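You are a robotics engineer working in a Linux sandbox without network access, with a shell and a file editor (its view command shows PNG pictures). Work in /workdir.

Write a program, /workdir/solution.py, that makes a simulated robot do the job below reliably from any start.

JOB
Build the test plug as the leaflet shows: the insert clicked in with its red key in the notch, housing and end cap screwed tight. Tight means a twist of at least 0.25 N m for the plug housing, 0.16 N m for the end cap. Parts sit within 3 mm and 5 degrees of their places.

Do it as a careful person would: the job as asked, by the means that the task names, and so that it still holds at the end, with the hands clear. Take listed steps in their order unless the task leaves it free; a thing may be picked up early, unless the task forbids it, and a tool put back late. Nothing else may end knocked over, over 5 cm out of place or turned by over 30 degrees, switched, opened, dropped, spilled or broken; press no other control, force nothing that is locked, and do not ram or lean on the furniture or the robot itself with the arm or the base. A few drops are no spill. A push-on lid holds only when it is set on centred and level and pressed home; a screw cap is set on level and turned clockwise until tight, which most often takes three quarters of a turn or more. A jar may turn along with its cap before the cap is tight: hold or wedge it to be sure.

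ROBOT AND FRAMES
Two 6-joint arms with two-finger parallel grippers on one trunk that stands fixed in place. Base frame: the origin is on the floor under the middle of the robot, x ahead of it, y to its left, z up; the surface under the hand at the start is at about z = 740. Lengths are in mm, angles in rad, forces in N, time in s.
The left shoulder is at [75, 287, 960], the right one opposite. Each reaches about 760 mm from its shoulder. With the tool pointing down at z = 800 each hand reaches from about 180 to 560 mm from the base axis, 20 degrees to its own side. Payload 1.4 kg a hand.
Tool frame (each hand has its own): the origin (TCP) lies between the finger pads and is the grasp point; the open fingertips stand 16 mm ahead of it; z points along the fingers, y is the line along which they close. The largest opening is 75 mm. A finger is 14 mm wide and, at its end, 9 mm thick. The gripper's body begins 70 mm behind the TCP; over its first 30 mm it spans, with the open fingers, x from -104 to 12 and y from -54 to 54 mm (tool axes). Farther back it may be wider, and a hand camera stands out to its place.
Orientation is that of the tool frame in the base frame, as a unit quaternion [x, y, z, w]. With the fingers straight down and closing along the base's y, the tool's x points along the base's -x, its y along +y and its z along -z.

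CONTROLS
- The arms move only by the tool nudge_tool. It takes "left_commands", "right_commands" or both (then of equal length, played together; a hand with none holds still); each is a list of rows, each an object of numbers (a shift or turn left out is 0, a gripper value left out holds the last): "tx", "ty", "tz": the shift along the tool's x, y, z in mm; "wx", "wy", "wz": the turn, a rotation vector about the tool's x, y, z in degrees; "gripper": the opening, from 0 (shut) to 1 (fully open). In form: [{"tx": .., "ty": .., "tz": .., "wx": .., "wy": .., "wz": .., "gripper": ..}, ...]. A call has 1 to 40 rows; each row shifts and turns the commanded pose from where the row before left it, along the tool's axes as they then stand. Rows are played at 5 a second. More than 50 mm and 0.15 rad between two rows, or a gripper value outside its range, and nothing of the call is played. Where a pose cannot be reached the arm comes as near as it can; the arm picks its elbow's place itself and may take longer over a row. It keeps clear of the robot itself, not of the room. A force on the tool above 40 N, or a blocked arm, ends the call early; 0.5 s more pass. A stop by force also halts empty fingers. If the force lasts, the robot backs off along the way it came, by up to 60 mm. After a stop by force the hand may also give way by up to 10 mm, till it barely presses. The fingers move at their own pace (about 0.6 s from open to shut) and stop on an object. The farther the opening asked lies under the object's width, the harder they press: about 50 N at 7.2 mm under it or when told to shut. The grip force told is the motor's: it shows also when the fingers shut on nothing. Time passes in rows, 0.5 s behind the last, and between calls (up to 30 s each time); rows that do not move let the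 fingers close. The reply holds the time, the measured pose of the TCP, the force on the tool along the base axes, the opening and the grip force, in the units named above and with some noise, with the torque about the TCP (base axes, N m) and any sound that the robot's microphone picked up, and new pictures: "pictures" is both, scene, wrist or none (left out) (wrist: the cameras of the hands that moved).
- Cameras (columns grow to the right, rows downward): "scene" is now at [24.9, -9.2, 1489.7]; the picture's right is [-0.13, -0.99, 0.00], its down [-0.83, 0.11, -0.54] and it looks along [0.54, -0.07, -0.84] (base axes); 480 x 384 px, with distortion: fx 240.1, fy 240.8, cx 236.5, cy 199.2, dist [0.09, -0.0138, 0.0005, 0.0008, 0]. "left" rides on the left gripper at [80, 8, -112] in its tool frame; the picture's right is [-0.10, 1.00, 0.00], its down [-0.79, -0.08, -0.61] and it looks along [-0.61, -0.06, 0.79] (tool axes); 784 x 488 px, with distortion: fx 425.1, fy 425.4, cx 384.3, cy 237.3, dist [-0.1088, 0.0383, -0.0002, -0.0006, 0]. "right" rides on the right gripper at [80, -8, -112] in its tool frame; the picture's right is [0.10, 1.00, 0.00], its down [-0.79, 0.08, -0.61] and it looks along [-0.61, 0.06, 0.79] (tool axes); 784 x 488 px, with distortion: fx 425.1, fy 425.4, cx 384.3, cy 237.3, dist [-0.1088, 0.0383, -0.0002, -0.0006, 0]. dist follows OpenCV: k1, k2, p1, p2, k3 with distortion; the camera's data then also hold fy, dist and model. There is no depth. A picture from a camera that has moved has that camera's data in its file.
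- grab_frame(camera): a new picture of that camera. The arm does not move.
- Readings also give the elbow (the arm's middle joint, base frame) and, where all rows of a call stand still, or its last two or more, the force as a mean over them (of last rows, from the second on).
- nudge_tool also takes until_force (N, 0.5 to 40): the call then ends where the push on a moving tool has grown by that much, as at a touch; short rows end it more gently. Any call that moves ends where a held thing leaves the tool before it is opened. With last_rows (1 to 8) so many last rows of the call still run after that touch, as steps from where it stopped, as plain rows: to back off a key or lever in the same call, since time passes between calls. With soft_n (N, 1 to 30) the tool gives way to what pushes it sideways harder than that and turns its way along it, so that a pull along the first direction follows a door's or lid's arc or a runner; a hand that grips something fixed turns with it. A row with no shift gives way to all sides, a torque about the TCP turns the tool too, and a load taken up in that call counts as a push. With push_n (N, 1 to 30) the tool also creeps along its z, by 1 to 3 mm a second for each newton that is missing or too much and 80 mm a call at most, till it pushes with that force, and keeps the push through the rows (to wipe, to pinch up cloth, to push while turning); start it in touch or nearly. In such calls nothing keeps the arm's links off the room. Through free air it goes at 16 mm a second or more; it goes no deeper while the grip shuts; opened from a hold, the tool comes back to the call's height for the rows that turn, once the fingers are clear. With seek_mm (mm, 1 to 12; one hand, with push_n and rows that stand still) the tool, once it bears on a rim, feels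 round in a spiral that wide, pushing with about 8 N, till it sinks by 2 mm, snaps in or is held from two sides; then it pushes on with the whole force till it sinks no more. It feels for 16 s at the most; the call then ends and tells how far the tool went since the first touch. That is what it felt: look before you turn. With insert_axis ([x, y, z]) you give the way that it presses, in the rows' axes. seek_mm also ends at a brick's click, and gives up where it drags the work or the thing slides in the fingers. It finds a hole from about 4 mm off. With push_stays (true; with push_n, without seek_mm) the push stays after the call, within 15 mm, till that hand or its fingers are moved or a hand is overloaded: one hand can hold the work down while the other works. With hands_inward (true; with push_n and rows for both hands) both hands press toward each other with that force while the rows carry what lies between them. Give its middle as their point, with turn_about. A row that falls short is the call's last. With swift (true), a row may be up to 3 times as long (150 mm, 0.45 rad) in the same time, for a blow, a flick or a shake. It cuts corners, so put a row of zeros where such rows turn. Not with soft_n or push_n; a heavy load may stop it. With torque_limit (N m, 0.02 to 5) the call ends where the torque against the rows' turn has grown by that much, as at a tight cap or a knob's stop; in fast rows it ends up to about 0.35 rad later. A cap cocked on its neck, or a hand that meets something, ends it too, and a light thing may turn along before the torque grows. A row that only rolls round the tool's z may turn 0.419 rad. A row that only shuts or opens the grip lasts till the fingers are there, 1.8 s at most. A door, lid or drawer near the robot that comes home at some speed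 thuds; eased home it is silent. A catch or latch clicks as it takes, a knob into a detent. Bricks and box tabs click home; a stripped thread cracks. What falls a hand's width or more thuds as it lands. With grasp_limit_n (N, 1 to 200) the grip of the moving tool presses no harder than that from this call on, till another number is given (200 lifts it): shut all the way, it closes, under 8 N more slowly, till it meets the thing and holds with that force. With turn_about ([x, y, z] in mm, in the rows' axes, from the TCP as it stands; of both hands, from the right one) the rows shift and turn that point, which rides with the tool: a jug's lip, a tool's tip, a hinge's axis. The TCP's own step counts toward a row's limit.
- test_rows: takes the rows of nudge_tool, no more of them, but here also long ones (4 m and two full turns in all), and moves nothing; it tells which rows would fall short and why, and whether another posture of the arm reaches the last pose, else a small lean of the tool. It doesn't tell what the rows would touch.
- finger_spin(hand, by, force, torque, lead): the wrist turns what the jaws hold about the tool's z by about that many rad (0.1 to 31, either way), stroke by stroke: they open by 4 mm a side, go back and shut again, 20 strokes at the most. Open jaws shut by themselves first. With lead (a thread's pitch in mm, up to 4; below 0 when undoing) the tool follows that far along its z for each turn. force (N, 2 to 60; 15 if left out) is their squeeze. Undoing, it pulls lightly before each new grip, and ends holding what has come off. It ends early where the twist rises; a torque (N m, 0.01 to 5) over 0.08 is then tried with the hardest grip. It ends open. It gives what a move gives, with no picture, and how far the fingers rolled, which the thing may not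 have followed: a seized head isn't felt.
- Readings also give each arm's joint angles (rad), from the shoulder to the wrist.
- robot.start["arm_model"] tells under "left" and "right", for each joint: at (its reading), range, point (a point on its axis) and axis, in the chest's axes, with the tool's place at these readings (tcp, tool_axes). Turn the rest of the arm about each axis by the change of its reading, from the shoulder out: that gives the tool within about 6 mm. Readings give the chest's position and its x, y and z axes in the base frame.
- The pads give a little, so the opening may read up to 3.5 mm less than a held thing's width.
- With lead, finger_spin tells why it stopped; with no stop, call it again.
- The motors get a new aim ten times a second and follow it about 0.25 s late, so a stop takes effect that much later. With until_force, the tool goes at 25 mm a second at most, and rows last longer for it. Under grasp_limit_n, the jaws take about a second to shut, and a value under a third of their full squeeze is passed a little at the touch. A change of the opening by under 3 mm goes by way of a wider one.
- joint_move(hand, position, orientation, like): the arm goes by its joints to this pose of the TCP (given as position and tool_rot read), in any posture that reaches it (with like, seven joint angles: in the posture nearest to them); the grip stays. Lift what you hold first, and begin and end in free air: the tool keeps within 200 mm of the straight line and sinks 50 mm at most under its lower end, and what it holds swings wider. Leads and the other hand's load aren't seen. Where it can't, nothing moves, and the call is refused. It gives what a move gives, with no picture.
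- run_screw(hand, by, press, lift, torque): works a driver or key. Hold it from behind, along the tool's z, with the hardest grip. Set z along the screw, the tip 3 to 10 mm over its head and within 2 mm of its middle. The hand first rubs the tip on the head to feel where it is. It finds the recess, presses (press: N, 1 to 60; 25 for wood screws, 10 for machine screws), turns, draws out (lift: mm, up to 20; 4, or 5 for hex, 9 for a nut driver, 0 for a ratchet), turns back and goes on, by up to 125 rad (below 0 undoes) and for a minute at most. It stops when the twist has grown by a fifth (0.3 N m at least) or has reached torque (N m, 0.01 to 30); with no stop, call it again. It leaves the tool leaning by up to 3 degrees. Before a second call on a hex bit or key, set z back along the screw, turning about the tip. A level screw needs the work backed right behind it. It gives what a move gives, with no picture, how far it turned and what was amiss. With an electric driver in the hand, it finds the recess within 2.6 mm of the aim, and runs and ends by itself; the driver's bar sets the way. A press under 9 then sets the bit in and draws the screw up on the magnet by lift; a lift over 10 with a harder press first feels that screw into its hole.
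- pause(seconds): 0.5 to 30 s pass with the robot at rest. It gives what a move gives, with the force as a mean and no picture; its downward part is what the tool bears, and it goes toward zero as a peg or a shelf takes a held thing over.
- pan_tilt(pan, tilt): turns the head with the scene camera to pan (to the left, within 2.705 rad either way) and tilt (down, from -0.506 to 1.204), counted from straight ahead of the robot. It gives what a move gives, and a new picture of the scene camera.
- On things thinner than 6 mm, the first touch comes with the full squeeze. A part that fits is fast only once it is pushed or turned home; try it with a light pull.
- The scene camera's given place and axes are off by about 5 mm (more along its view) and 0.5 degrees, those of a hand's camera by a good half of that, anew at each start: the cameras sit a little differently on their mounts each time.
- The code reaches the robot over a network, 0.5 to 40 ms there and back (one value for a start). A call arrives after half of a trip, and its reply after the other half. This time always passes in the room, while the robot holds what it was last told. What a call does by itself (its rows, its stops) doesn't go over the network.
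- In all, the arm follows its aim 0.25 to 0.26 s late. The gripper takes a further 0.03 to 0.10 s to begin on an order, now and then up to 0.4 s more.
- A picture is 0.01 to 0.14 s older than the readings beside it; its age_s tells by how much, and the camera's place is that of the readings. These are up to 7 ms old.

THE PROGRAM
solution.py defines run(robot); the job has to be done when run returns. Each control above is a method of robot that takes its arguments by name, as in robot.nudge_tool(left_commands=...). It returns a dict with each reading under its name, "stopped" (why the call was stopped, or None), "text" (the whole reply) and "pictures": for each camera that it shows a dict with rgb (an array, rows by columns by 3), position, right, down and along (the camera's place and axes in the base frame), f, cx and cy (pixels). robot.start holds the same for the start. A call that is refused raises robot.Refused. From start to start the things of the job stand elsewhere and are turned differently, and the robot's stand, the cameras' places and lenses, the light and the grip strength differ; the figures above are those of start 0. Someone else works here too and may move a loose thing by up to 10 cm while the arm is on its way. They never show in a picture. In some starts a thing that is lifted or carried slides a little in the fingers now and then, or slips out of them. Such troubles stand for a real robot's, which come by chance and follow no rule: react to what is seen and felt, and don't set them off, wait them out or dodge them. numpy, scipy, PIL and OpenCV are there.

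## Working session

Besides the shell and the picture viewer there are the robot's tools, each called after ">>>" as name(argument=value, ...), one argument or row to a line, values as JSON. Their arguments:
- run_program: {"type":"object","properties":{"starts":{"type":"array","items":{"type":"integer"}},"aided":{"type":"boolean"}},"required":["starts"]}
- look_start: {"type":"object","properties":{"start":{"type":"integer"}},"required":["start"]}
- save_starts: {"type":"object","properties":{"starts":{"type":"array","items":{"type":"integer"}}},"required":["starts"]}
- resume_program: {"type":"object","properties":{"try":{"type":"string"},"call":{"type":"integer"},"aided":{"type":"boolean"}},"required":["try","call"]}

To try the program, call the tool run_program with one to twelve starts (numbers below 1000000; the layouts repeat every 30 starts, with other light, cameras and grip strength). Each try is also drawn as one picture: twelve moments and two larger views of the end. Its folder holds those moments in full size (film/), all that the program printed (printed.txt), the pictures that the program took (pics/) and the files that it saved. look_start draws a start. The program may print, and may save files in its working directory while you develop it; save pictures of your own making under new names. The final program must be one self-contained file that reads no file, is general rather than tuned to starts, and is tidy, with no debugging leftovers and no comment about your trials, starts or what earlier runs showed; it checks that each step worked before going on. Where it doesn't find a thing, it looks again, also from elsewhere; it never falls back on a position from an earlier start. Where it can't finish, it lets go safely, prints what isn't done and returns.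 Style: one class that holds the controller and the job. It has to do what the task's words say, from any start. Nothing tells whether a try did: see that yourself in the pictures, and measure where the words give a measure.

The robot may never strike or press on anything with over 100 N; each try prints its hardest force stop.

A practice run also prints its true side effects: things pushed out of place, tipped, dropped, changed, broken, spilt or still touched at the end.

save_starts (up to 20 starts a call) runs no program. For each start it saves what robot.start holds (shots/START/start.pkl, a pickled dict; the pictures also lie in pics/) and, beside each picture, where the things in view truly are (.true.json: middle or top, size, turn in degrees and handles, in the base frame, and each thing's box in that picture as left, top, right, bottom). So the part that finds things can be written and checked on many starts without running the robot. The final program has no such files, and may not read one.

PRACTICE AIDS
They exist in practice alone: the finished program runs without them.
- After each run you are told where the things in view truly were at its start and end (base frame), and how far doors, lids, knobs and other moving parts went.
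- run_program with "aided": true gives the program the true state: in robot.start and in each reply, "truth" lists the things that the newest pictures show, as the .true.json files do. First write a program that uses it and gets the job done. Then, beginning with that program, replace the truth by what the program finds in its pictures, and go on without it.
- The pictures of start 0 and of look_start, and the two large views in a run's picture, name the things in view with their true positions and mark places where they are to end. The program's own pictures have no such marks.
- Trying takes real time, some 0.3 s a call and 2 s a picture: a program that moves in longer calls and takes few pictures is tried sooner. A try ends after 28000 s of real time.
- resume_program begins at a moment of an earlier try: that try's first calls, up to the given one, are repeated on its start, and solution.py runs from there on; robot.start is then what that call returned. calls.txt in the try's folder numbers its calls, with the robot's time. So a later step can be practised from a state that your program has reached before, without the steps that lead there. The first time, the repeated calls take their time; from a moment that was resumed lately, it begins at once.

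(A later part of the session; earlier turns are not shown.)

```bash
cd /workdir; cat dev/vis.py
```

```text
from types import SimpleNamespace

import cv2
import numpy as np
from scipy.ndimage import gaussian_filter1d
from scipy.optimize import least_squares
from scipy.spatial.transform import Rotation

UP = np.array([0.0, 0.0, 1.0])

# Colour mixes (of red, green, blue) that are higher inside an edge than outside it.
ANY = (0.0, 0.0, 0.0)
BRIGHT = (0.33, 0.34, 0.33)
DARK = (-0.33, -0.34, -0.33)
BLUE = (-1.0, 0.0, 1.0)
NOT_BLUE = (1.0, 0.0, -1.0)
ORANGE = (1.0, 0.0, -1.0)
GREEN = (-0.7, 1.4, -0.7)
RED = (1.0, -1.0, 0.0)


def frame(position=(0, 0, 0), rotvec=(0, 0, 0)):
    """A pose as a 4 x 4 matrix; arrays of positions or turns give an array of poses."""
    position, rotvec = np.broadcast_arrays(np.asarray(position, float), np.asarray(rotvec, float))
    pose = np.zeros(position.shape[:-1] + (4, 4))
    pose[..., :3, :3] = Rotation.from_rotvec(np.array(rotvec).reshape(-1, 3)).as_matrix().reshape(pose[..., :3, :3].shape)
    pose[..., :3, 3], pose[..., 3, 3] = position, 1
    return pose


def frame_of_axes(position, axes):
    return frame(position, Rotation.from_matrix(np.array(axes, float).T).as_rotvec())


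def inverse(pose):
    out = np.array(pose)
    out[..., :3, :3] = np.swapaxes(pose[..., :3, :3], -1, -2)
    out[..., :3, 3:] = -out[..., :3, :3] @ pose[..., :3, 3:]
    return out


def apply(pose, points):
    points = np.asarray(points, float) @ np.swapaxes(pose[..., :3, :3], -1, -2)
    return points + (pose[:3, 3] if pose.ndim == 2 else pose[..., None, :3, 3])


def turn_of(pose):
    return Rotation.from_matrix(pose[..., :3, :3].reshape(-1, 3, 3)).as_rotvec().reshape(pose.shape[:-2] + (3,))


def gap_between(start, end):
    """Shift and turn, along the base axes, from one pose to another."""
    return np.concatenate([end[..., :3, 3] - start[..., :3, 3], turn_of(end @ inverse(start))], axis=-1)


def unit(vectors):
    vectors = np.asarray(vectors, float)
    return vectors / np.maximum(np.linalg.norm(vectors, axis=-1, keepdims=True), 1e-9)


def make_view(picture):
    """A picture with its colour cast and brightness evened out, and its camera's data."""
    rgb = picture["rgb"].astype(np.float32)
    sample = rgb[::4, ::4].reshape(-1, 3)
    level = sample.mean(axis=1)
    white = np.median(sample[(level >= np.percentile(level, 60)) & (level <= np.percentile(level, 90))], axis=0)
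    pose = frame_of_axes(picture["position"], [picture[axis] for axis in ("right", "down", "along")])
    return SimpleNamespace(rgb=rgb * (200.0 / np.maximum(white, 20.0)).astype(np.float32), pose=pose,
                           focal=np.array([picture["f"], picture.get("fy", picture["f"])]),
                           centre=np.array([picture["cx"], picture["cy"]]),
                           dist=np.array(picture.get("dist", np.zeros(5)), float),
                           hidden=np.zeros(rgb.shape[:2], np.uint8))


def project(view, points):
    """Pixels of points that are given in the camera's axes."""
    depth = np.maximum(points[..., 2], 1.0)
    x, y = np.clip(points[..., 0] / depth, -1.5, 1.5), np.clip(points[..., 1] / depth, -1.5, 1.5)
    k1, k2, p1, p2, k3 = view.dist
    r = x * x + y * y
    gain = 1 + r * (k1 + r * (k2 + r * k3))
    bent = np.stack([x * gain + 2 * p1 * x * y + p2 * (r + 2 * x * x),
                     y * gain + p1 * (r + 2 * y * y) + 2 * p2 * x * y], axis=-1)
    return bent * view.focal + view.centre


def sample(image, pixels, border=0, order=cv2.INTER_LINEAR):
    flat = pixels.reshape(-1, 2).astype(np.float32)
    pad = -len(flat) % 1024
    grid = np.pad(flat, ((0, pad), (0, 0))).reshape(-1, 1024, 2)
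    out = cv2.remap(image, grid, None, order, borderMode=cv2.BORDER_CONSTANT, borderValue=(border,) * 4)
    return out.reshape((-1,) + image.shape[2:])[:len(flat)].reshape(pixels.shape[:-1] + image.shape[2:])


# An outline is an array with one row for each edge point:
# place (3), direction along the edge (3), direction out of it (3), colour mix (3), weight (1).

def edge_rows(points, along, outward, colour, weight):
    rows = np.empty((len(points), 13))
    rows[:, 0:3], rows[:, 3:6], rows[:, 6:9], rows[:, 9:12], rows[:, 12] = points, along, outward, colour, weight
    return rows


def line_edge(start, end, outward, colour, weight=1.0, spacing=2.5):
    start, end = np.array(start, float), np.array(end, float)
    count = max(2, int(np.linalg.norm(end - start) / spacing))
    share = (np.arange(count)[:, None] + 0.5) / count
    return edge_rows(start + share * (end - start), unit(end - start), outward, colour, weight)


def box_edge(x0, x1, y0, y1, z, colour, weight=1.0, trim=1.5):
    return np.vstack([line_edge((x0, y0 + trim, z), (x0, y1 - trim, z), (-1, 0, 0), colour, weight),
                      line_edge((x1, y0 + trim, z), (x1, y1 - trim, z), (1, 0, 0), colour, weight),
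                      line_edge((x0 + trim, y0, z), (x1 - trim, y0, z), (0, -1, 0), colour, weight),
                      line_edge((x0 + trim, y1, z), (x1 - trim, y1, z), (0, 1, 0), colour, weight)])


def circle_edge(radius, z, colour, weight=1.0, count=40, centre=(0, 0)):
    angle = (np.arange(count) + 0.5) * 2 * np.pi / count
    out = np.stack([np.cos(angle), np.sin(angle), 0 * angle], axis=1)
    return edge_rows(out * radius + (*centre, z), np.cross(UP, out), out, colour, weight)


def flank_edge(eye, low, high, colour, weight=1.0):
    """The two sides of a cone between (radius, z) pairs, as seen from the eye."""
    slope = (high[0] - low[0]) / (high[1] - low[1])
    cosine = (low[0] + slope * (eye[2] - low[1])) / max(np.hypot(eye[0], eye[1]), 1e-6)
    if abs(cosine) > 0.95:
        return np.empty((0, 13))
    sides = []
    for sign in (-1, 1):
        angle = np.arctan2(eye[1], eye[0]) + sign * np.arccos(cosine)
        out = np.array([np.cos(angle), np.sin(angle), 0.0])
        sides.append(line_edge(out * low[0] + low[1] * UP, out * high[0] + high[1] * UP, out, colour, weight, 2.0))
    return np.vstack(sides)


def facing(rows, eye):
    """Above 0 where the edge's outer side is turned toward the eye."""
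    return np.sum(rows[:, 6:9] * unit((eye - rows[:, :3]) * (1, 1, 0)), axis=1)


def in_sight(rows, eye, solid):
    """The rows that the thing itself does not cover."""
    steps = np.cumsum(np.linspace(0.8, 3.5, 36))[:, None, None]
    return rows[~solid(rows[:, :3] + steps * unit(eye - rows[:, :3])).any(axis=0)]


def pixels_of(view, points):
    return project(view, apply(inverse(view.pose), points))


def on_picture(view, pose, rows):
    """Pixels and outward normals of outline rows, for a thing at this pose."""
    pixels, ahead, outside = (pixels_of(view, apply(pose, rows[:, :3] + 0.1 * step)) for step in (0, rows[:, 3:6], rows[:, 6:9]))
    normal = unit(ahead - pixels)[:, ::-1] * (1, -1)
    return pixels, normal * np.where(np.sum(normal * (outside - pixels), axis=1) < 0, -1, 1)[:, None]


def contrast(slope, colours):
    """How much a change of colour along the outward normal looks like the edge that is sought."""
    signed = -np.sum(slope * colours, axis=-1)
    plain = np.sqrt(np.mean(slope ** 2, axis=-1))
    return np.where(np.any(colours != 0, axis=-1), np.maximum(signed, 0), plain)


def scan_edges(view, pose, rows, centre, reach):
    """Scans the picture across an outline, in half pixels.

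    For each row and offset: the strength of the edge that lies there, its exact offset, and whether the place is covered.
    The jacobian tells how the rows move in the picture as the thing shifts, and turns about a centre.
    """
    pixels, normals = on_picture(view, pose, rows)
    offsets = np.arange(-2 * np.ceil(reach) - 5, 2 * np.ceil(reach) + 5.1) / 2
    across = pixels[:, None] + offsets[None, :, None] * normals[:, None]
    along = normals[:, None, ::-1] * (1, -1)
    profile = sum(sample(view.rgb, across + step * along, order=cv2.INTER_CUBIC) for step in (-1.5, 0, 1.5)) / 3
    sharp = np.sqrt(np.mean(gaussian_filter1d(profile, 1.3, axis=1, order=1) ** 2, axis=-1))
    strength = np.minimum(2 * sharp, contrast(5 * gaussian_filter1d(profile, 2.5, axis=1, order=1), rows[:, None, 9:12]))
    strength[:, :4] = strength[:, -4:] = 0
    covered = cv2.dilate(sample(view.hidden, across, 1, cv2.INTER_NEAREST), np.ones((1, 7), np.uint8)) > 0
    before, after = np.roll(sharp, 1, 1), np.roll(sharp, -1, 1)
    shift = np.clip(0.5 * (before - after) / np.minimum(before - 2 * sharp + after, -1e-6), -0.5, 0.5)
    points = apply(pose, rows[:, :3])
    moves = [np.broadcast_to(axis, points.shape) for axis in np.eye(3)] + [np.cross(axis, points - centre) for axis in np.eye(3)]
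    jacobian = np.sum((pixels_of(view, points + 1e-4 * np.array(moves)) - pixels) * normals, axis=-1).T / 1e-4
    return SimpleNamespace(offsets=offsets, strength=strength * ((sharp >= before) & (sharp > after) & ~covered),
                           exact=offsets + shift / 2, covered=covered, jacobian=jacobian, weight=rows[:, 12])


def turned_shape(profile, colour):
    """A turned part. Its profile goes round the section, outside upward: (radius, z, crease colour, weight)."""
    corners = np.array([row[:2] for row in profile], float)
    section = np.zeros((400, 160), np.uint8)
    cv2.fillPoly(section, [np.round((corners + (1, 1)) * 64).astype(np.int32)], 1, shift=4)
    section = cv2.erode(section, np.ones((3, 3), np.uint8)) > 0

    def solid(points):
        column = np.clip(4 * np.hypot(points[..., 0], points[..., 1]) + 4.5, 0, 159).astype(int)
        return section[np.clip(4 * points[..., 2] + 4.5, 0, 399).astype(int), column]

    return SimpleNamespace(profile=profile, corners=corners, colour=colour, solid=solid,
                           radius=corners[:, 0].max(), height=corners[:, 1].max())


def turned_rows(shape, eye):
    """All circles and flanks of a turned part, with the direction in which each points out of the material."""
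    rows, bisectors = [], []
    sides = np.roll(shape.corners, -1, axis=0) - shape.corners
    normals = unit(sides[:, ::-1] * (1, -1))
    for i, (radius, z, colour, weight) in enumerate(shape.profile):
        if weight > 0:
            rows.append(circle_edge(radius, z, colour, weight))
            bisector = unit(normals[i] + normals[i - 1])
            bisectors.append(rows[-1][:, 6:9] * bisector[0] + UP * bisector[1])
        if radius > 0 and sides[i, 1] > 3:
            rows.append(flank_edge(eye, shape.corners[i], shape.corners[i] + sides[i], ANY))
            bisectors.append(rows[-1][:, 6:9])
    return np.vstack(rows), np.vstack(bisectors)


def turned_outline(shape, eye):
    rows, bisectors = turned_rows(shape, eye)
    toward = unit(eye - rows[:, :3])
    steps = np.cumsum(np.linspace(0.6, 3.0, 36))[:, None, None]
    seen = ~shape.solid(rows[:, :3] + steps * toward).any(axis=0)
    free = ~shape.solid(rows[:, :3] + 0.5 * bisectors - steps * toward).any(axis=0)
    rows[free, 6:9], rows[free, 9:12], rows[free, 12] = bisectors[free], shape.colour, 1.3
    return rows[seen]


def slopes(view, blur):
    smooth = cv2.GaussianBlur(view.rgb, (0, 0), blur)
    clear = (cv2.dilate(view.hidden, np.ones((5, 5), np.uint8)) == 0)[..., None] * np.float32(blur / 8)
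    return cv2.Sobel(smooth, -1, 1, 0) * clear, cv2.Sobel(smooth, -1, 0, 1) * clear


def match_shifts(view, pose, rows, shifts, gradient):
    """How well the outline matches the picture when the thing is moved by each of the shifts."""
    _, normals = on_picture(view, pose, rows)
    pixels = pixels_of(view, apply(pose, rows[:, :3]) + shifts[:, None])
    right, down = (sample(image, pixels) for image in gradient)
    nx, ny = (normals[:, i, None].astype(np.float32) for i in (0, 1))
    colours = rows[:, 9:12].astype(np.float32)
    strength = np.maximum(contrast(right * nx + down * ny, colours)
                          - np.sqrt(np.mean((down * nx - right * ny) ** 2, axis=-1)), 0)
    return strength / (strength + 5) @ rows[:, 12] / rows[:, 12].sum()


def peaks(ratings, places, count, apart):
    """The indices of the best ratings whose places lie apart."""
    found, ratings = [], ratings.copy()
    for _ in range(count):
        found.append(ratings.argmax())
        ratings[np.linalg.norm(places - places[found[-1]], axis=1) < apart] = -np.inf
    return sorted(set(found), key=found.index)


def boldest_step(scan, gap, stiffness, reach):
    """Tries a swarm of steps, and returns the one that lays most of the outline on edges."""
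    random, jacobian, bins = np.random.default_rng(0), np.float32(scan.jacobian), len(scan.offsets)
    found = np.float32(np.where(scan.covered, 0.4, scan.strength / (scan.strength + 4)) * scan.weight[:, None])
    motion = jacobian.T @ (jacobian * scan.weight[:, None]) / scan.weight.sum()
    steps, first = np.zeros((1, 6)), np.arange(len(found)) * bins
    for count, spread, width in ((10000, 0.25 * reach, 1.5), (40, 0.6, 1.2), (40, 0.4, 1.0), (40, 0.25, 0.9)):
        gain = np.max([np.roll(found, shift, axis=1) * np.float32(np.exp(-0.125 * (shift / width) ** 2))
                       for shift in range(-6, 7)], axis=0)
        scatter = np.linalg.cholesky(np.linalg.inv(motion / spread ** 2 + np.diag(stiffness)))
        steps = steps[:, None] + (random.normal(size=(len(steps), count, 6)) * (np.arange(count) > 0)[:, None]) @ scatter.T
        index = np.clip(np.float32(2 * steps) @ jacobian.T + np.float32(bins / 2), 0, bins - 1).astype(np.int32)
        merit = 0.4 * gain.take(index + first).sum(axis=-1) - 0.5 * (steps - gap) ** 2 @ stiffness
        best = np.argsort(-merit[0])[:48] if len(steps) == 1 else np.arange(len(steps)) * count + merit.argmax(axis=1)
        steps, merit = steps.reshape(-1, 6)[best], merit.ravel()[best]
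    return steps[merit.argmax()]


def nearest_step(scan, gap, stiffness, reach):
    """The step that lays the outline on the nearest edges, how much of it then lies on them, and how much is in view."""
    merit = scan.strength / (scan.strength + 8) * np.exp(-0.5 * (scan.offsets / (0.7 * reach)) ** 2)
    best = np.arange(len(merit)), merit.argmax(axis=1)
    offset, strength, jacobian = scan.exact[best], scan.strength[best], scan.jacobian
    shown, step = scan.weight * ~scan.covered[:, len(scan.offsets) // 2], np.zeros(6)
    for _ in range(3):
        weight = (shown * strength / (strength + 5) / max(0.7, 0.4 * reach) ** 2
                  / (1 + ((offset - jacobian @ step) / (0.4 * reach)) ** 2) ** 2)
        step = np.linalg.solve(jacobian.T @ (jacobian * weight[:, None]) + np.diag(stiffness),
                               jacobian.T @ (weight * offset) + stiffness * gap)
    found = strength / (strength + 2) * np.exp(-0.5 * ((offset - jacobian @ step) / 0.9) ** 2)
    return step, shown @ found / max(shown.sum(), 1e-6), shown.sum() / scan.weight.sum()


def fit(view, outline, pose, prior, sigma, height=0, reaches=(10, 5, 2, 1.5, 1.5)):
    """Moves a thing's pose till its outline lies on the picture's edges.

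    sigma tells how far the point at a height on its axis may shift, and the thing turn, from prior (base axes).
    The result holds the pose, the share of the outline that was found, and the share that was in view.
    """
    pivot, stiffness = frame(height * UP), 1 / np.array(sigma, float) ** 2
    for reach in reaches:
        centre = apply(pose, height * UP)
        scan = scan_edges(view, pose, outline(apply(inverse(pose), view.pose[:3, 3])), centre, reach)
        gap = gap_between(pose @ pivot, prior @ pivot)
        if reach > 4:
            step = boldest_step(scan, gap, stiffness, reach)
        else:
            step, score, seen = nearest_step(scan, gap, stiffness, reach)
        pose = frame(centre + step[:3], step[3:]) @ frame(-centre) @ pose
    return SimpleNamespace(pose=pose, score=score, share=seen, merit=score * min(1, 0.5 + seen) - 0.01 * gap ** 2 @ stiffness)


def snap(view, outline, pose, span, sigma, height=0, starts=2):
    """Seeks a thing within span (mm) of a pose across the line of sight, and fits it there."""
    sight = unit(apply(pose, height * UP) - view.pose[:3, 3])
    across = unit(np.cross(sight, view.pose[:3, 1]))
    step = max(1.0, span / 12)
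    steps = np.arange(-span, span + 0.1, step)
    shifts = grid_of(steps, steps, [0]) @ np.array([across, np.cross(sight, across), sight])
    stiffness = 1 / np.array(sigma[:3], float) ** 2
    shifts -= np.outer(shifts @ (stiffness * sight) / (stiffness @ sight ** 2), sight)
    ratings = match_shifts(view, pose, outline(apply(inverse(pose), view.pose[:3, 3])), shifts, slopes(view, 1.5 + step))
    return max((fit(view, outline, frame(shifts[index]) @ pose, pose, sigma, height)
                for index in peaks(ratings, shifts, starts, 3.5)), key=lambda result: result.merit)


FINGER_TIP, FINGER_HEEL, FINGER_ROOT = (5.2, 0.15, 16.0), (-5.3, 0.1, 15.8), (-43.8, 0.4, -27.7)
FINGER_NAIL, FINGER_KNEE = (6.2, 2.6, 16.0), (6.0, 7.7, -11.6)


def finger_points(points, side, opening):
    return (np.array(points) + (0, opening / 2, 0)) * (1, side, 1)


def finger_outline(opening):
    rows = []
    for side in (-1, 1):
        tip, heel, root, nail, knee = finger_points(
            [FINGER_TIP, FINGER_HEEL, FINGER_ROOT, FINGER_NAIL, FINGER_KNEE], side, opening)
        for start, end, first, last, count, outward in ((tip, heel, 0.2, 0.8, 4, (0, -side, 0)),
                                                        (heel, root, 0.05, 0.4, 10, (0, -side, 0)),
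                                                        (nail, knee, 0.1, 0.9, 16, (0, side, 0)),
                                                        (tip, nail, 0.3, 0.7, 3, (1, 0, 0))):
            points = start + np.linspace(first, last, count)[:, None] * (end - start)
            rows.append(edge_rows(points, unit(end - start), outward, DARK, 1.0))
    return np.vstack(rows)


def grid_of(xs, ys, zs):
    return np.stack(np.meshgrid(xs, ys, zs), axis=-1).reshape(-1, 3)


def find_mount(view, mount, opening):
    """The hand camera's true place in the tool's axes, from where the fingertips stand in its picture."""
    rows, tool = finger_outline(opening), view.pose @ inverse(mount)
    shifts = grid_of(np.arange(-9, 9.1, 0.5), np.arange(-9, 9.1, 0.5), np.arange(-9, 9.1, 3)) @ view.pose[:3, :3].T
    first = frame(shifts[match_shifts(view, tool, rows, shifts, slopes(view, 1.5)).argmax()]) @ tool
    result = fit(view, lambda eye: rows, first, tool, (3, 3, 3, 0.005, 0.005, 0.005), reaches=(4, 3, 2, 1.5, 1.5))
    return inverse(result.pose) @ view.pose


def hide(view, points, margin):
    """Marks the convex hull of points (camera's axes) as covered."""
    hull = cv2.convexHull(np.round(project(view, points)).astype(np.int32))
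    cv2.fillConvexPoly(view.hidden, hull, 1)
    cv2.polylines(view.hidden, [hull], True, 1, 2 * margin + 1)


def hide_gripper(view, mount, opening):
    for side in (-1, 1):
        for points in ([FINGER_TIP, FINGER_HEEL, FINGER_NAIL, FINGER_KNEE, FINGER_ROOT],
                       [FINGER_KNEE, FINGER_ROOT, (8, 25, -53), (8, 25, -70), (-60, 0, -60), (6, 0, -70)]):
            hide(view, apply(inverse(mount), finger_points(points, side, opening)), 2)
    hide(view, apply(inverse(mount), grid_of((9, -40), (-62, 62), (-59, -72))), 2)


# The fixture's frame: the origin on the plug's axis at the foot of the plate, x toward the label and the notch.
FOOT, PLATE, BLOCK, FLANGE, RIM = 2.8, 8.0, 32.3, 59.1, 72.4

SHAPES = {
    "insert": turned_shape([(-1, 0, ANY, 0), (12.96, 0, ANY, 0.5), (12.96, 37.6, ANY, 0.5), (9.2, 37.6, ANY, 0.3),
                            (9.2, 42.6, ANY, 0.5), (-1, 42.6, ANY, 0)], BLUE),
    "sleeve": turned_shape([(9.53, 0, DARK, 0.4), (12.57, 0, ANY, 0.5), (12.57, 21.0, ANY, 0.5), (9.53, 21.0, DARK, 0.8)], ANY),
    "housing": turned_shape([(17, 0, ANY, 0), (21, 0, ANY, 0.5), (21, 31.7, ANY, 0), (17, 49.2, ANY, 1), (12.08, 49.2, ANY, 0),
                             (12.08, 61.4, ANY, 1), (8.93, 61.4, ANY, 1.5), (8.93, 46, ANY, 0)], ANY),
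    "cap": turned_shape([(12.5, 0, ANY, 1), (16.9, 0, ANY, 0.5), (16.9, 15.2, ANY, 0.3), (15.05, 19.4, ANY, 0.7),
                         (-1, 19.4, ANY, 0), (-1, 15, ANY, 0), (12.5, 15, ANY, 0)], ORANGE),
}
SEATS = {"ring": 59.1, "insert": 50.2, "sleeve": 87.7, "housing": 63.7, "cap": 112.8}


def ring_outline(eye):
    """The ring's section is a square with round corners."""
    middle = circle_edge(19.2, 2.0, GREEN)
    across = unit(np.cross(middle[:, 3:6], eye - middle[:, :3]))
    offset = across * (0.87 + 0.92 * (np.hypot(across[:, 0], across[:, 1]) + np.abs(across[:, 2])))[:, None]
    return np.vstack([edge_rows(middle[:, :3] + side * offset, middle[:, 3:6], side * across, GREEN, 1.0) for side in (-1, 1)])


def outline_of(name):
    return ring_outline if name == "ring" else lambda eye: turned_outline(SHAPES[name], eye)


def in_fixture(points, built):
    """Whether points lie in the fixture, or in a part that is built on it (built is a dict of their heights)."""
    radius, z = np.hypot(points[..., 0], points[..., 1]), points[..., 2]
    inside = (np.abs(points[..., 0]) < 30.3) & (np.abs(points[..., 1]) < 37) & (z < BLOCK - 0.4)
    inside |= (radius < 21) & (z < FLANGE - 0.3) | (radius < 16.6) & (radius > 13.6) & (z < RIM - 0.3)
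    for name in SHAPES.keys() & built.keys():
        inside |= SHAPES[name].solid(points - built[name] * UP)
    return inside


def fixture_outline(eye, built):
    """The edges of the fixture and of the parts that are built on it."""
    top = box_edge(-50, 50, -65, 65, PLATE, BLUE, 1, 4)
    block = box_edge(-29.8, 29.8, -35.9, 35.9, BLOCK, NOT_BLUE, 0.7, 2)
    rows = [top[facing(top, eye) < 0], block[facing(block, eye) < 0], box_edge(34.0, 46.3, -28.2, 28.2, 9.5, BRIGHT)]
    rows += [circle_edge(1.77, 13.1, DARK, 1.5, 8, (x, y)) for x in (-38.1, 38.1) for y in (-53.15, 53.15)]
    rows += [line_edge((22, side * 2.5, BLOCK), (28.5, side * 2.5, BLOCK), (0, side, 0), RED, 1, 1.5) for side in (-1, 1)]
    if "insert" not in built:
        rows += [circle_edge(13.25, RIM, DARK), circle_edge(16.8, RIM, ANY, 0.3)]
    if "sleeve" in built and "housing" not in built:
        ring = ring_outline(eye - built["ring"] * UP)
        ring[:, 2], ring[:, 12] = ring[:, 2] + built["ring"], 0.8
        rows.append(ring[ring[:, :2] @ unit(eye[:2]) > -6])
    for name in (name for name in SHAPES if name in built):
        part = turned_outline(SHAPES[name], eye - built[name] * UP)
        part[:, 2] += built[name]
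        rows.append(part[part[:, 2] > RIM + 0.5])
    return in_sight(np.vstack(rows), eye, lambda points: in_fixture(points, built))


def outline_at_fixture(name, pose):
    """A part's outline, without what the fixture covers of it at this pose in the fixture's frame."""
    in_bore = name == "insert" and np.hypot(*pose[:2, 3]) < 8 and pose[2, 3] > 40

    def solid(points):
        points = apply(pose, points)
        return in_fixture(points, {}) if name == "ring" else (points[..., 2] < RIM + 1) & in_bore

    return lambda eye: in_sight(outline_of(name)(eye), eye, solid)
```

```bash
cd /workdir; cat dev/arm.py dev/near.py dev/room.py; cat dev/full.py dev/stub.py dev/build.py
```

```text
from vis import *


def make_arm(model, chest):
    used = [i for i, axis in enumerate(model["axis"]) if np.any(axis)]
    low, high = np.array(model["range"])[used].T
    return SimpleNamespace(used=used, zero=np.array(model["at"])[used], low=low, high=high, errors=np.zeros(6),
                           points=apply(chest, np.array(model["point"])[used]),
                           axes=unit(np.array(model["axis"])[used] @ chest[:3, :3].T),
                           tool=chest @ frame_of_axes(model["tcp"], model["tool_axes"]))


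def chain(arm, joints):
    """For rows of joint angles: the tool's poses, the joints' places, and how the tool moves with each joint."""
    pose, places, axes = np.tile(np.eye(4), (len(joints), 1, 1)), [], []
    for point, axis, angle in zip(arm.points, arm.axes, (joints - arm.zero).T):
        places.append(pose[:, :3, :3] @ point + pose[:, :3, 3])
        axes.append(pose[:, :3, :3] @ axis)
        turn = frame(rotvec=angle[:, None] * axis)
        turn[:, :3, 3] = point - turn[:, :3, :3] @ point
        pose = pose @ turn
    pose, places, axes = pose @ arm.tool, np.stack(places, axis=1), np.stack(axes, axis=1)
    return pose, places, np.concatenate([np.cross(axes, pose[:, None, :3, 3] - places), axes], axis=2)


def bearing(vectors):
    return np.arctan2(vectors[..., 1], vectors[..., 0])


def solve(arm, poses, seed=None, margin=0.06):
    """True joint angles for an array of tool poses, and which poses they reach within the joints' ranges."""
    joints = np.zeros((len(poses), 6)) + ((0, 0.4, 1.7, 0.9, 1.57, 0) if seed is None else seed)
    if seed is None:
        swing = bearing(poses[:, :3, 3] - arm.points[0]) - bearing(arm.points[3] - arm.points[0])
        joints[:, 0] = arm.zero[0] + arm.axes[0, 2] * ((swing + np.pi) % (2 * np.pi) - np.pi)
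    scale, missed = np.array([1, 1, 1, 200, 200, 200.0]), np.ones(len(poses), bool)
    for _ in range(24):
        index = np.flatnonzero(missed)
        if not len(index):
            break
        tools, _, motion = chain(arm, joints[index])
        gap, motion = gap_between(tools, poses[index]) * scale, motion * scale
        step = np.linalg.solve(motion @ np.swapaxes(motion, 1, 2) + 100 * np.eye(6), motion @ gap[..., None])[..., 0]
        step /= np.maximum(np.abs(step).max(axis=1, keepdims=True) / 0.5, 1)
        joints[index] = np.clip(joints[index] + step, arm.low + arm.errors + margin, arm.high + arm.errors - margin)
        missed[index] = np.linalg.norm(gap, axis=1) > 0.1
    return joints, ~missed
from scene import *

TWINS = {"housing": "sleeve", "sleeve": "housing"}


def find_spin(view, pose):
    """Turns the insert's pose about its axis till the key and the wire loops lie on their colours."""
    maps, arc = colour_maps(view), np.linspace(-0.3, np.pi + 0.3, 11)
    loop = np.stack([5 + 0 * arc, 3 * np.cos(arc), 45.5 + 3 * np.sin(arc)], axis=1)
    yellow, black, white = (apply(frame(rotvec=np.radians(angle) * UP), loop) for angle in (-30, 90, 210))
    key = np.vstack([grid_of([13.3], (-0.8, 0, 0.8), range(25, 38, 2)), grid_of((14, 15.5), (-1.2, 1.2), (17, 20, 22.5))])
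    poses = pose @ frame(rotvec=np.radians(np.arange(0, 360, 0.5))[:, None] * UP)
    eyes, rating = (inverse(poses) @ view.pose)[:, :3, 3], 0
    for image, points, weight in ((share(maps.red, 0, 0.7), key, 2 * share(unit(eyes * (1, 1, 0))[:, 0], -0.5, -0.1)),
                                  (share(maps.orange - np.abs(maps.red), 0.05, 0.5), yellow, 1),
                                  (share(maps.blue, 0.6, 0.1), np.vstack([black, white]), 0.7)):
        image = cv2.GaussianBlur(image * (view.hidden == 0), (0, 0), 1.3)
        rating = rating + weight * sample(image, pixels_of(view, apply(poses, points))).mean(axis=1)
    return poses[rating.argmax()]


def resting_poses(name):
    """The ways in which a part can rest, in groups: standing, leaning on a low edge, lying, upside down."""
    radius, height = SIZES[name]
    leans = [(0, 1), (0.28, 8)] + [(np.pi / 2, 24)] * (name != "ring") + [(np.pi, 1)] * (name in ("cap", "housing"))
    return [frame(UP * (radius * np.sin(lean) + height / 2 * abs(np.cos(lean))), np.arange(count)[:, None] * 2 * np.pi / count * UP)
            @ frame(rotvec=(0, lean, 0)) @ frame(-height / 2 * UP) for lean, count in leans]


def refit(view, name, pose, span, shift, rise, lean, fixture=None):
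    """Fits a part near a pose that is known to within a shift and a rise (mm), and a lean (rad)."""
    outline = outline_of(name) if fixture is None else outline_at_fixture(name, inverse(fixture) @ pose)
    result = snap(view, outline, pose, span, (shift, shift, rise, lean, lean, lean), SIZES[name][1] / 2, 1 + int(span > 4))
    if name == "insert":
        result.pose = find_spin(view, result.pose)
    return result


def recognise(view, name, place, span):
    """The best fit of a part that rests, in any way, within span (mm) of a place on the bench."""
    outline, blurred, sharp, tint = outline_of(name), slopes(view, 4), slopes(view, 2), colour_maps(view).tint
    radius, height = SIZES[name]
    steps, fine_steps = np.arange(-span, span + 0.1, 3.0), np.arange(-1.5, 1.6, 1.5)
    coarse, fine, fits = grid_of(steps, steps, [0]), grid_of(fine_steps, fine_steps, [0]), []
    for group in resting_poses(name):
        found = []
        for pose in frame(place) @ group:
            rows = outline(apply(inverse(pose), view.pose[:3, 3]))
            ratings = match_shifts(view, pose, rows[::2], coarse, blurred)
            for index in peaks(ratings, coarse, 4, 6):
                ratings = match_shifts(view, pose, rows, coarse[index] + fine, sharp)
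                found.append((ratings.max(), frame(coarse[index] + fine[ratings.argmax()]) @ pose))
        for _, pose in sorted(found, key=lambda pair: -pair[0])[:3]:
            result = fit(view, outline, pose, pose, (10, 10, 4, 0.1, 0.1, 0.1), height / 2)
            result.merit *= 1 if result.pose[2, 2] > 0.8 else 0.87
            if name in TWINS:
                result.merit *= share(mean_at(view, tint, result.pose[None], drum(0.6 * radius, 0.3 * height, 0.7 * height)), 1, 0.22)[0]
            fits.append(result)
        if max(result.merit for result in fits) > 0.74 and len(fits) > 3 and name != "cap":
            break
    best = max(fits, key=lambda result: result.merit)
    if name == "insert":
        best.pose = find_spin(view, best.pose)
    return best
from near import *

DOWN = np.diag([-1.0, 1.0, -1.0, 1.0])
AZIMUTHS = np.radians(np.arange(0, 360, 15))
TILTS = np.radians((np.arange(0, 360, 5) + 180) % 360 - 180)


def pointing(azimuth, tilt):
    """The tool with its camera looking along the azimuth, and its fingers tilted that way from straight down."""
    azimuth, tilt = (np.asarray(angle, float)[..., None] for angle in (azimuth, tilt))
    return frame(rotvec=azimuth * UP) @ frame(rotvec=tilt * (0, -1, 0)) @ DOWN


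def raised(pose, height):
    return frame(np.asarray(height, float)[..., None] * UP) @ pose


def block(pose, x, y, low, high, radius=0.0):
    """An obstacle: a box of half widths x and y, grown sideways by a radius."""
    return inverse(pose @ frame((0, 0, (low + high) / 2))), np.array([x, y, (high - low) / 2]), radius


def clearance(points, obstacles):
    """The distance of each point from the nearest obstacle."""
    nearest = np.full(points.shape[:-1], 1e3, np.float32)
    for to_local, half, radius in obstacles:
        x, y, z = np.moveaxis(np.abs(points @ np.float32(to_local[:3, :3].T) + np.float32(to_local[:3, 3])) - np.float32(half), -1, 0)
        side = np.hypot(np.maximum(x, 0), np.maximum(y, 0)) + np.minimum(np.maximum(x, y), 0) - np.float32(radius)
        nearest = np.minimum(nearest, np.hypot(np.maximum(side, 0), np.maximum(z, 0)) + np.minimum(np.maximum(side, z), 0))
    return nearest


def hand_balls(opening):
    """Balls (x, y, z, radius) in the tool's axes that fill the fingers, the gripper's body and the camera."""
    finger = [(5.2, 0, 16, 0), (-5.3, 0, 16, 0), (6, 3, 16, 0), (-5, 3, 16, 0), (6, 5, 2, 0), (-8, 5, 2, 1), (-17, 1, 3, 1),
              (6, 8, -12, 1), (-12, 8, -12, 2), (-30, 2, -12, 2), (9, 12, -30, 3), (-18, 12, -30, 3), (-45, 4, -29, 3),
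              (13, 18, -52, 5), (-20, 18, -52, 5), (-62, 8, -50, 5)]
    fingers = [(x, side * (y + opening / 2), z, radius) for x, y, z, radius in finger for side in (-1, 1)]
    body = [(x, y, -80, 14) for x in (-94, -70, -46, -22, 2) for y in (-44, -15, 15, 44)]
    camera = [(80, -8, -112, 15), (80, 8, -112, 15), (55, 0, -116, 18), (28, 0, -120, 20)]
    return np.array(fingers + body + camera + [(-44, 0, -125, 58), (-44, 0, -170, 55)], float)
from dbg import *
from ctl import *
from shape import draw
np.set_printoptions(precision=1,suppress=True,linewidth=170)
def lean(P): return np.degrees(P[:2,2])
class Dev(PlugBuilder):
    last=None;line_=''
    def trace(s,tag,view,x,outline=None):
        n=s.robot.n
        if view is not None:
            if view.rgb is not s.last: s.last=view.rgb;s.im=None
            if outline: fits=[(x.pose,outline)];s.line_+=' f%.2f/%.2f'%(x.score,x.share)
            else:
                fits=[(r.pose,outline_of(k)) for k,r in x.items()]
                if tag=='held': s.line_+=''.join(' h%.2f/%.2f'%(r.score,r.share) for r in x.values())
                else:
                    log(n,tag,s.hand[0],*['%s %.2f/%.2f %s %s'%(k[0],r.score,r.share,r.pose[:3,3],lean(r.pose)) for k,r in x.items()],s.line_);s.line_=''
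            for P,ol in fits: s.im=draw(view,P,ol(apply(inverse(P),view.pose[:3,3])),s.im,2)
            if s.im is not None: cv2.imwrite('ov%03d.jpg'%n,s.im[::-1,::-1,::-1],[cv2.IMWRITE_JPEG_QUALITY,80])
        elif tag=='measure':
            log(n,'   at',x[:3,3],lean(x),'spin %.1f'%np.degrees(bearing(x[:3,0])) if s.held and s.held.name=='insert' else '',s.line_,'G',s.held.pose[:3,3] if s.held else '');s.line_=''
        elif tag=='plan': log(n,tag,x[0],'%.1f'%x[1],x[2],'az %.0f tilt %.0f'%x[3:5],'' if x[5] is None else ('PUT',x[5][:3,3]))
        else: log(n,tag,*(np.round(a,2).tolist() if isinstance(a,(float,np.floating,list)) else a for a in (x if isinstance(x,tuple) else (x,))))
    def look(s,hand):
        v=super().look(hand);arm=s.arms[hand]
        with open('meta.pkl','ab') as f: pickle.dump(dict(n=s.robot.n,h=hand,cam=v.pose,mount=arm.mount,w=s.opening(hand),held=s.held and dict(vars(s.held)),fixture=s.bench.fixture,built=dict(s.built),truth=s.robot.truth,known=dict(s.known)),f)
        return v
    def keep(s,tag):
        d={k:v for k,v in vars(s).items() if k not in('robot','last','im','reading')};pickle.dump((s.robot.n,d),open(f'state_{tag}.pkl','wb'))
    def install(s,name):
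        log('==',name,'call',s.robot.n,'t %.0f'%s.reading['t'],'setbacks',s.setbacks)
        if not s.setbacks: s.keep(name)
        super().install(name)
    def screw(s,name):
        s.keep(name+'_screw');log('== screw call',s.robot.n,'t %.0f'%s.reading['t']);super().screw(name)
def run(robot):
    t=time.time();b=Dev(Spy(robot))
    try: b.build()
    except Exception: log(traceback.format_exc());print('CRASH')
    log('END t %.0f real %.0f'%(b.reading['t'],time.time()-t))
def resumed(robot,run_dir,tag):
    n,d=pickle.load(open(f'/workdir/runs/{run_dir}/state_{tag}.pkl','rb'));b=Dev.__new__(Dev);vars(b).update(d);b.robot=Spy(robot,n);b.reading=robot.start;return b
import sys; sys.path.insert(0,'/workdir/dev')
from full import run
"""joins the modules into one file: build.py [target]"""
import re,sys,ast
HEAD='''"""Builds the test plug on its fixture: sealing ring, insert, sleeve, housing and end cap, in the leaflet's order.

The head camera finds the fixture and the loose parts roughly. A hand camera then fits their outlines, and measures
each held part against the fixture, so that it is lined up by sight before it is set on.
Lengths are in mm and angles in rad. A pose is a 4 x 4 matrix, in the base frame unless said otherwise.
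"""
import itertools
'''
TITLES={'arm':'The arms','scene':'The bench, seen from afar','near':'The parts, seen from nearby','room':'Room for the hands','ctl':'The job'}
out=HEAD
for m in ('vis','arm','scene','near','room','ctl'):
    s=open(f'/workdir/dev/{m}.py').read()
    s=re.sub(r'^(from \w+ import \*|import itertools)\n','',s,flags=re.M)
    s=re.sub(r'^ +self\.trace\(.*\n','',s,flags=re.M).replace('\n    def trace(self, *args):\n        pass\n','')
    out+=(f'\n\n# {TITLES[m]}\n\n' if m in TITLES else '')+s.strip('\n')+'\n'
out+='\n\ndef run(robot):\n    PlugBuilder(robot).build()\n'
out=re.sub(r'(\n# [^\n]*\n)\n(def )',r'\1\n\n\2',out) if False else out
tree=ast.parse(out)
names=[n.name for n in ast.walk(tree) if isinstance(n,ast.FunctionDef)]+[t.id for n in tree.body if isinstance(n,ast.Assign) for x in n.targets for t in ast.walk(x) if isinstance(t,ast.Name)]
print('unused:',[n for n in names if len(re.findall(r'\b'+n+r'\b',out))<2],'lines',out.count('\n'),'longest',max(map(len,out.split('\n'))))
open(sys.argv[1] if sys.argv[1:] else '/workdir/final.py','w').write(out)
```

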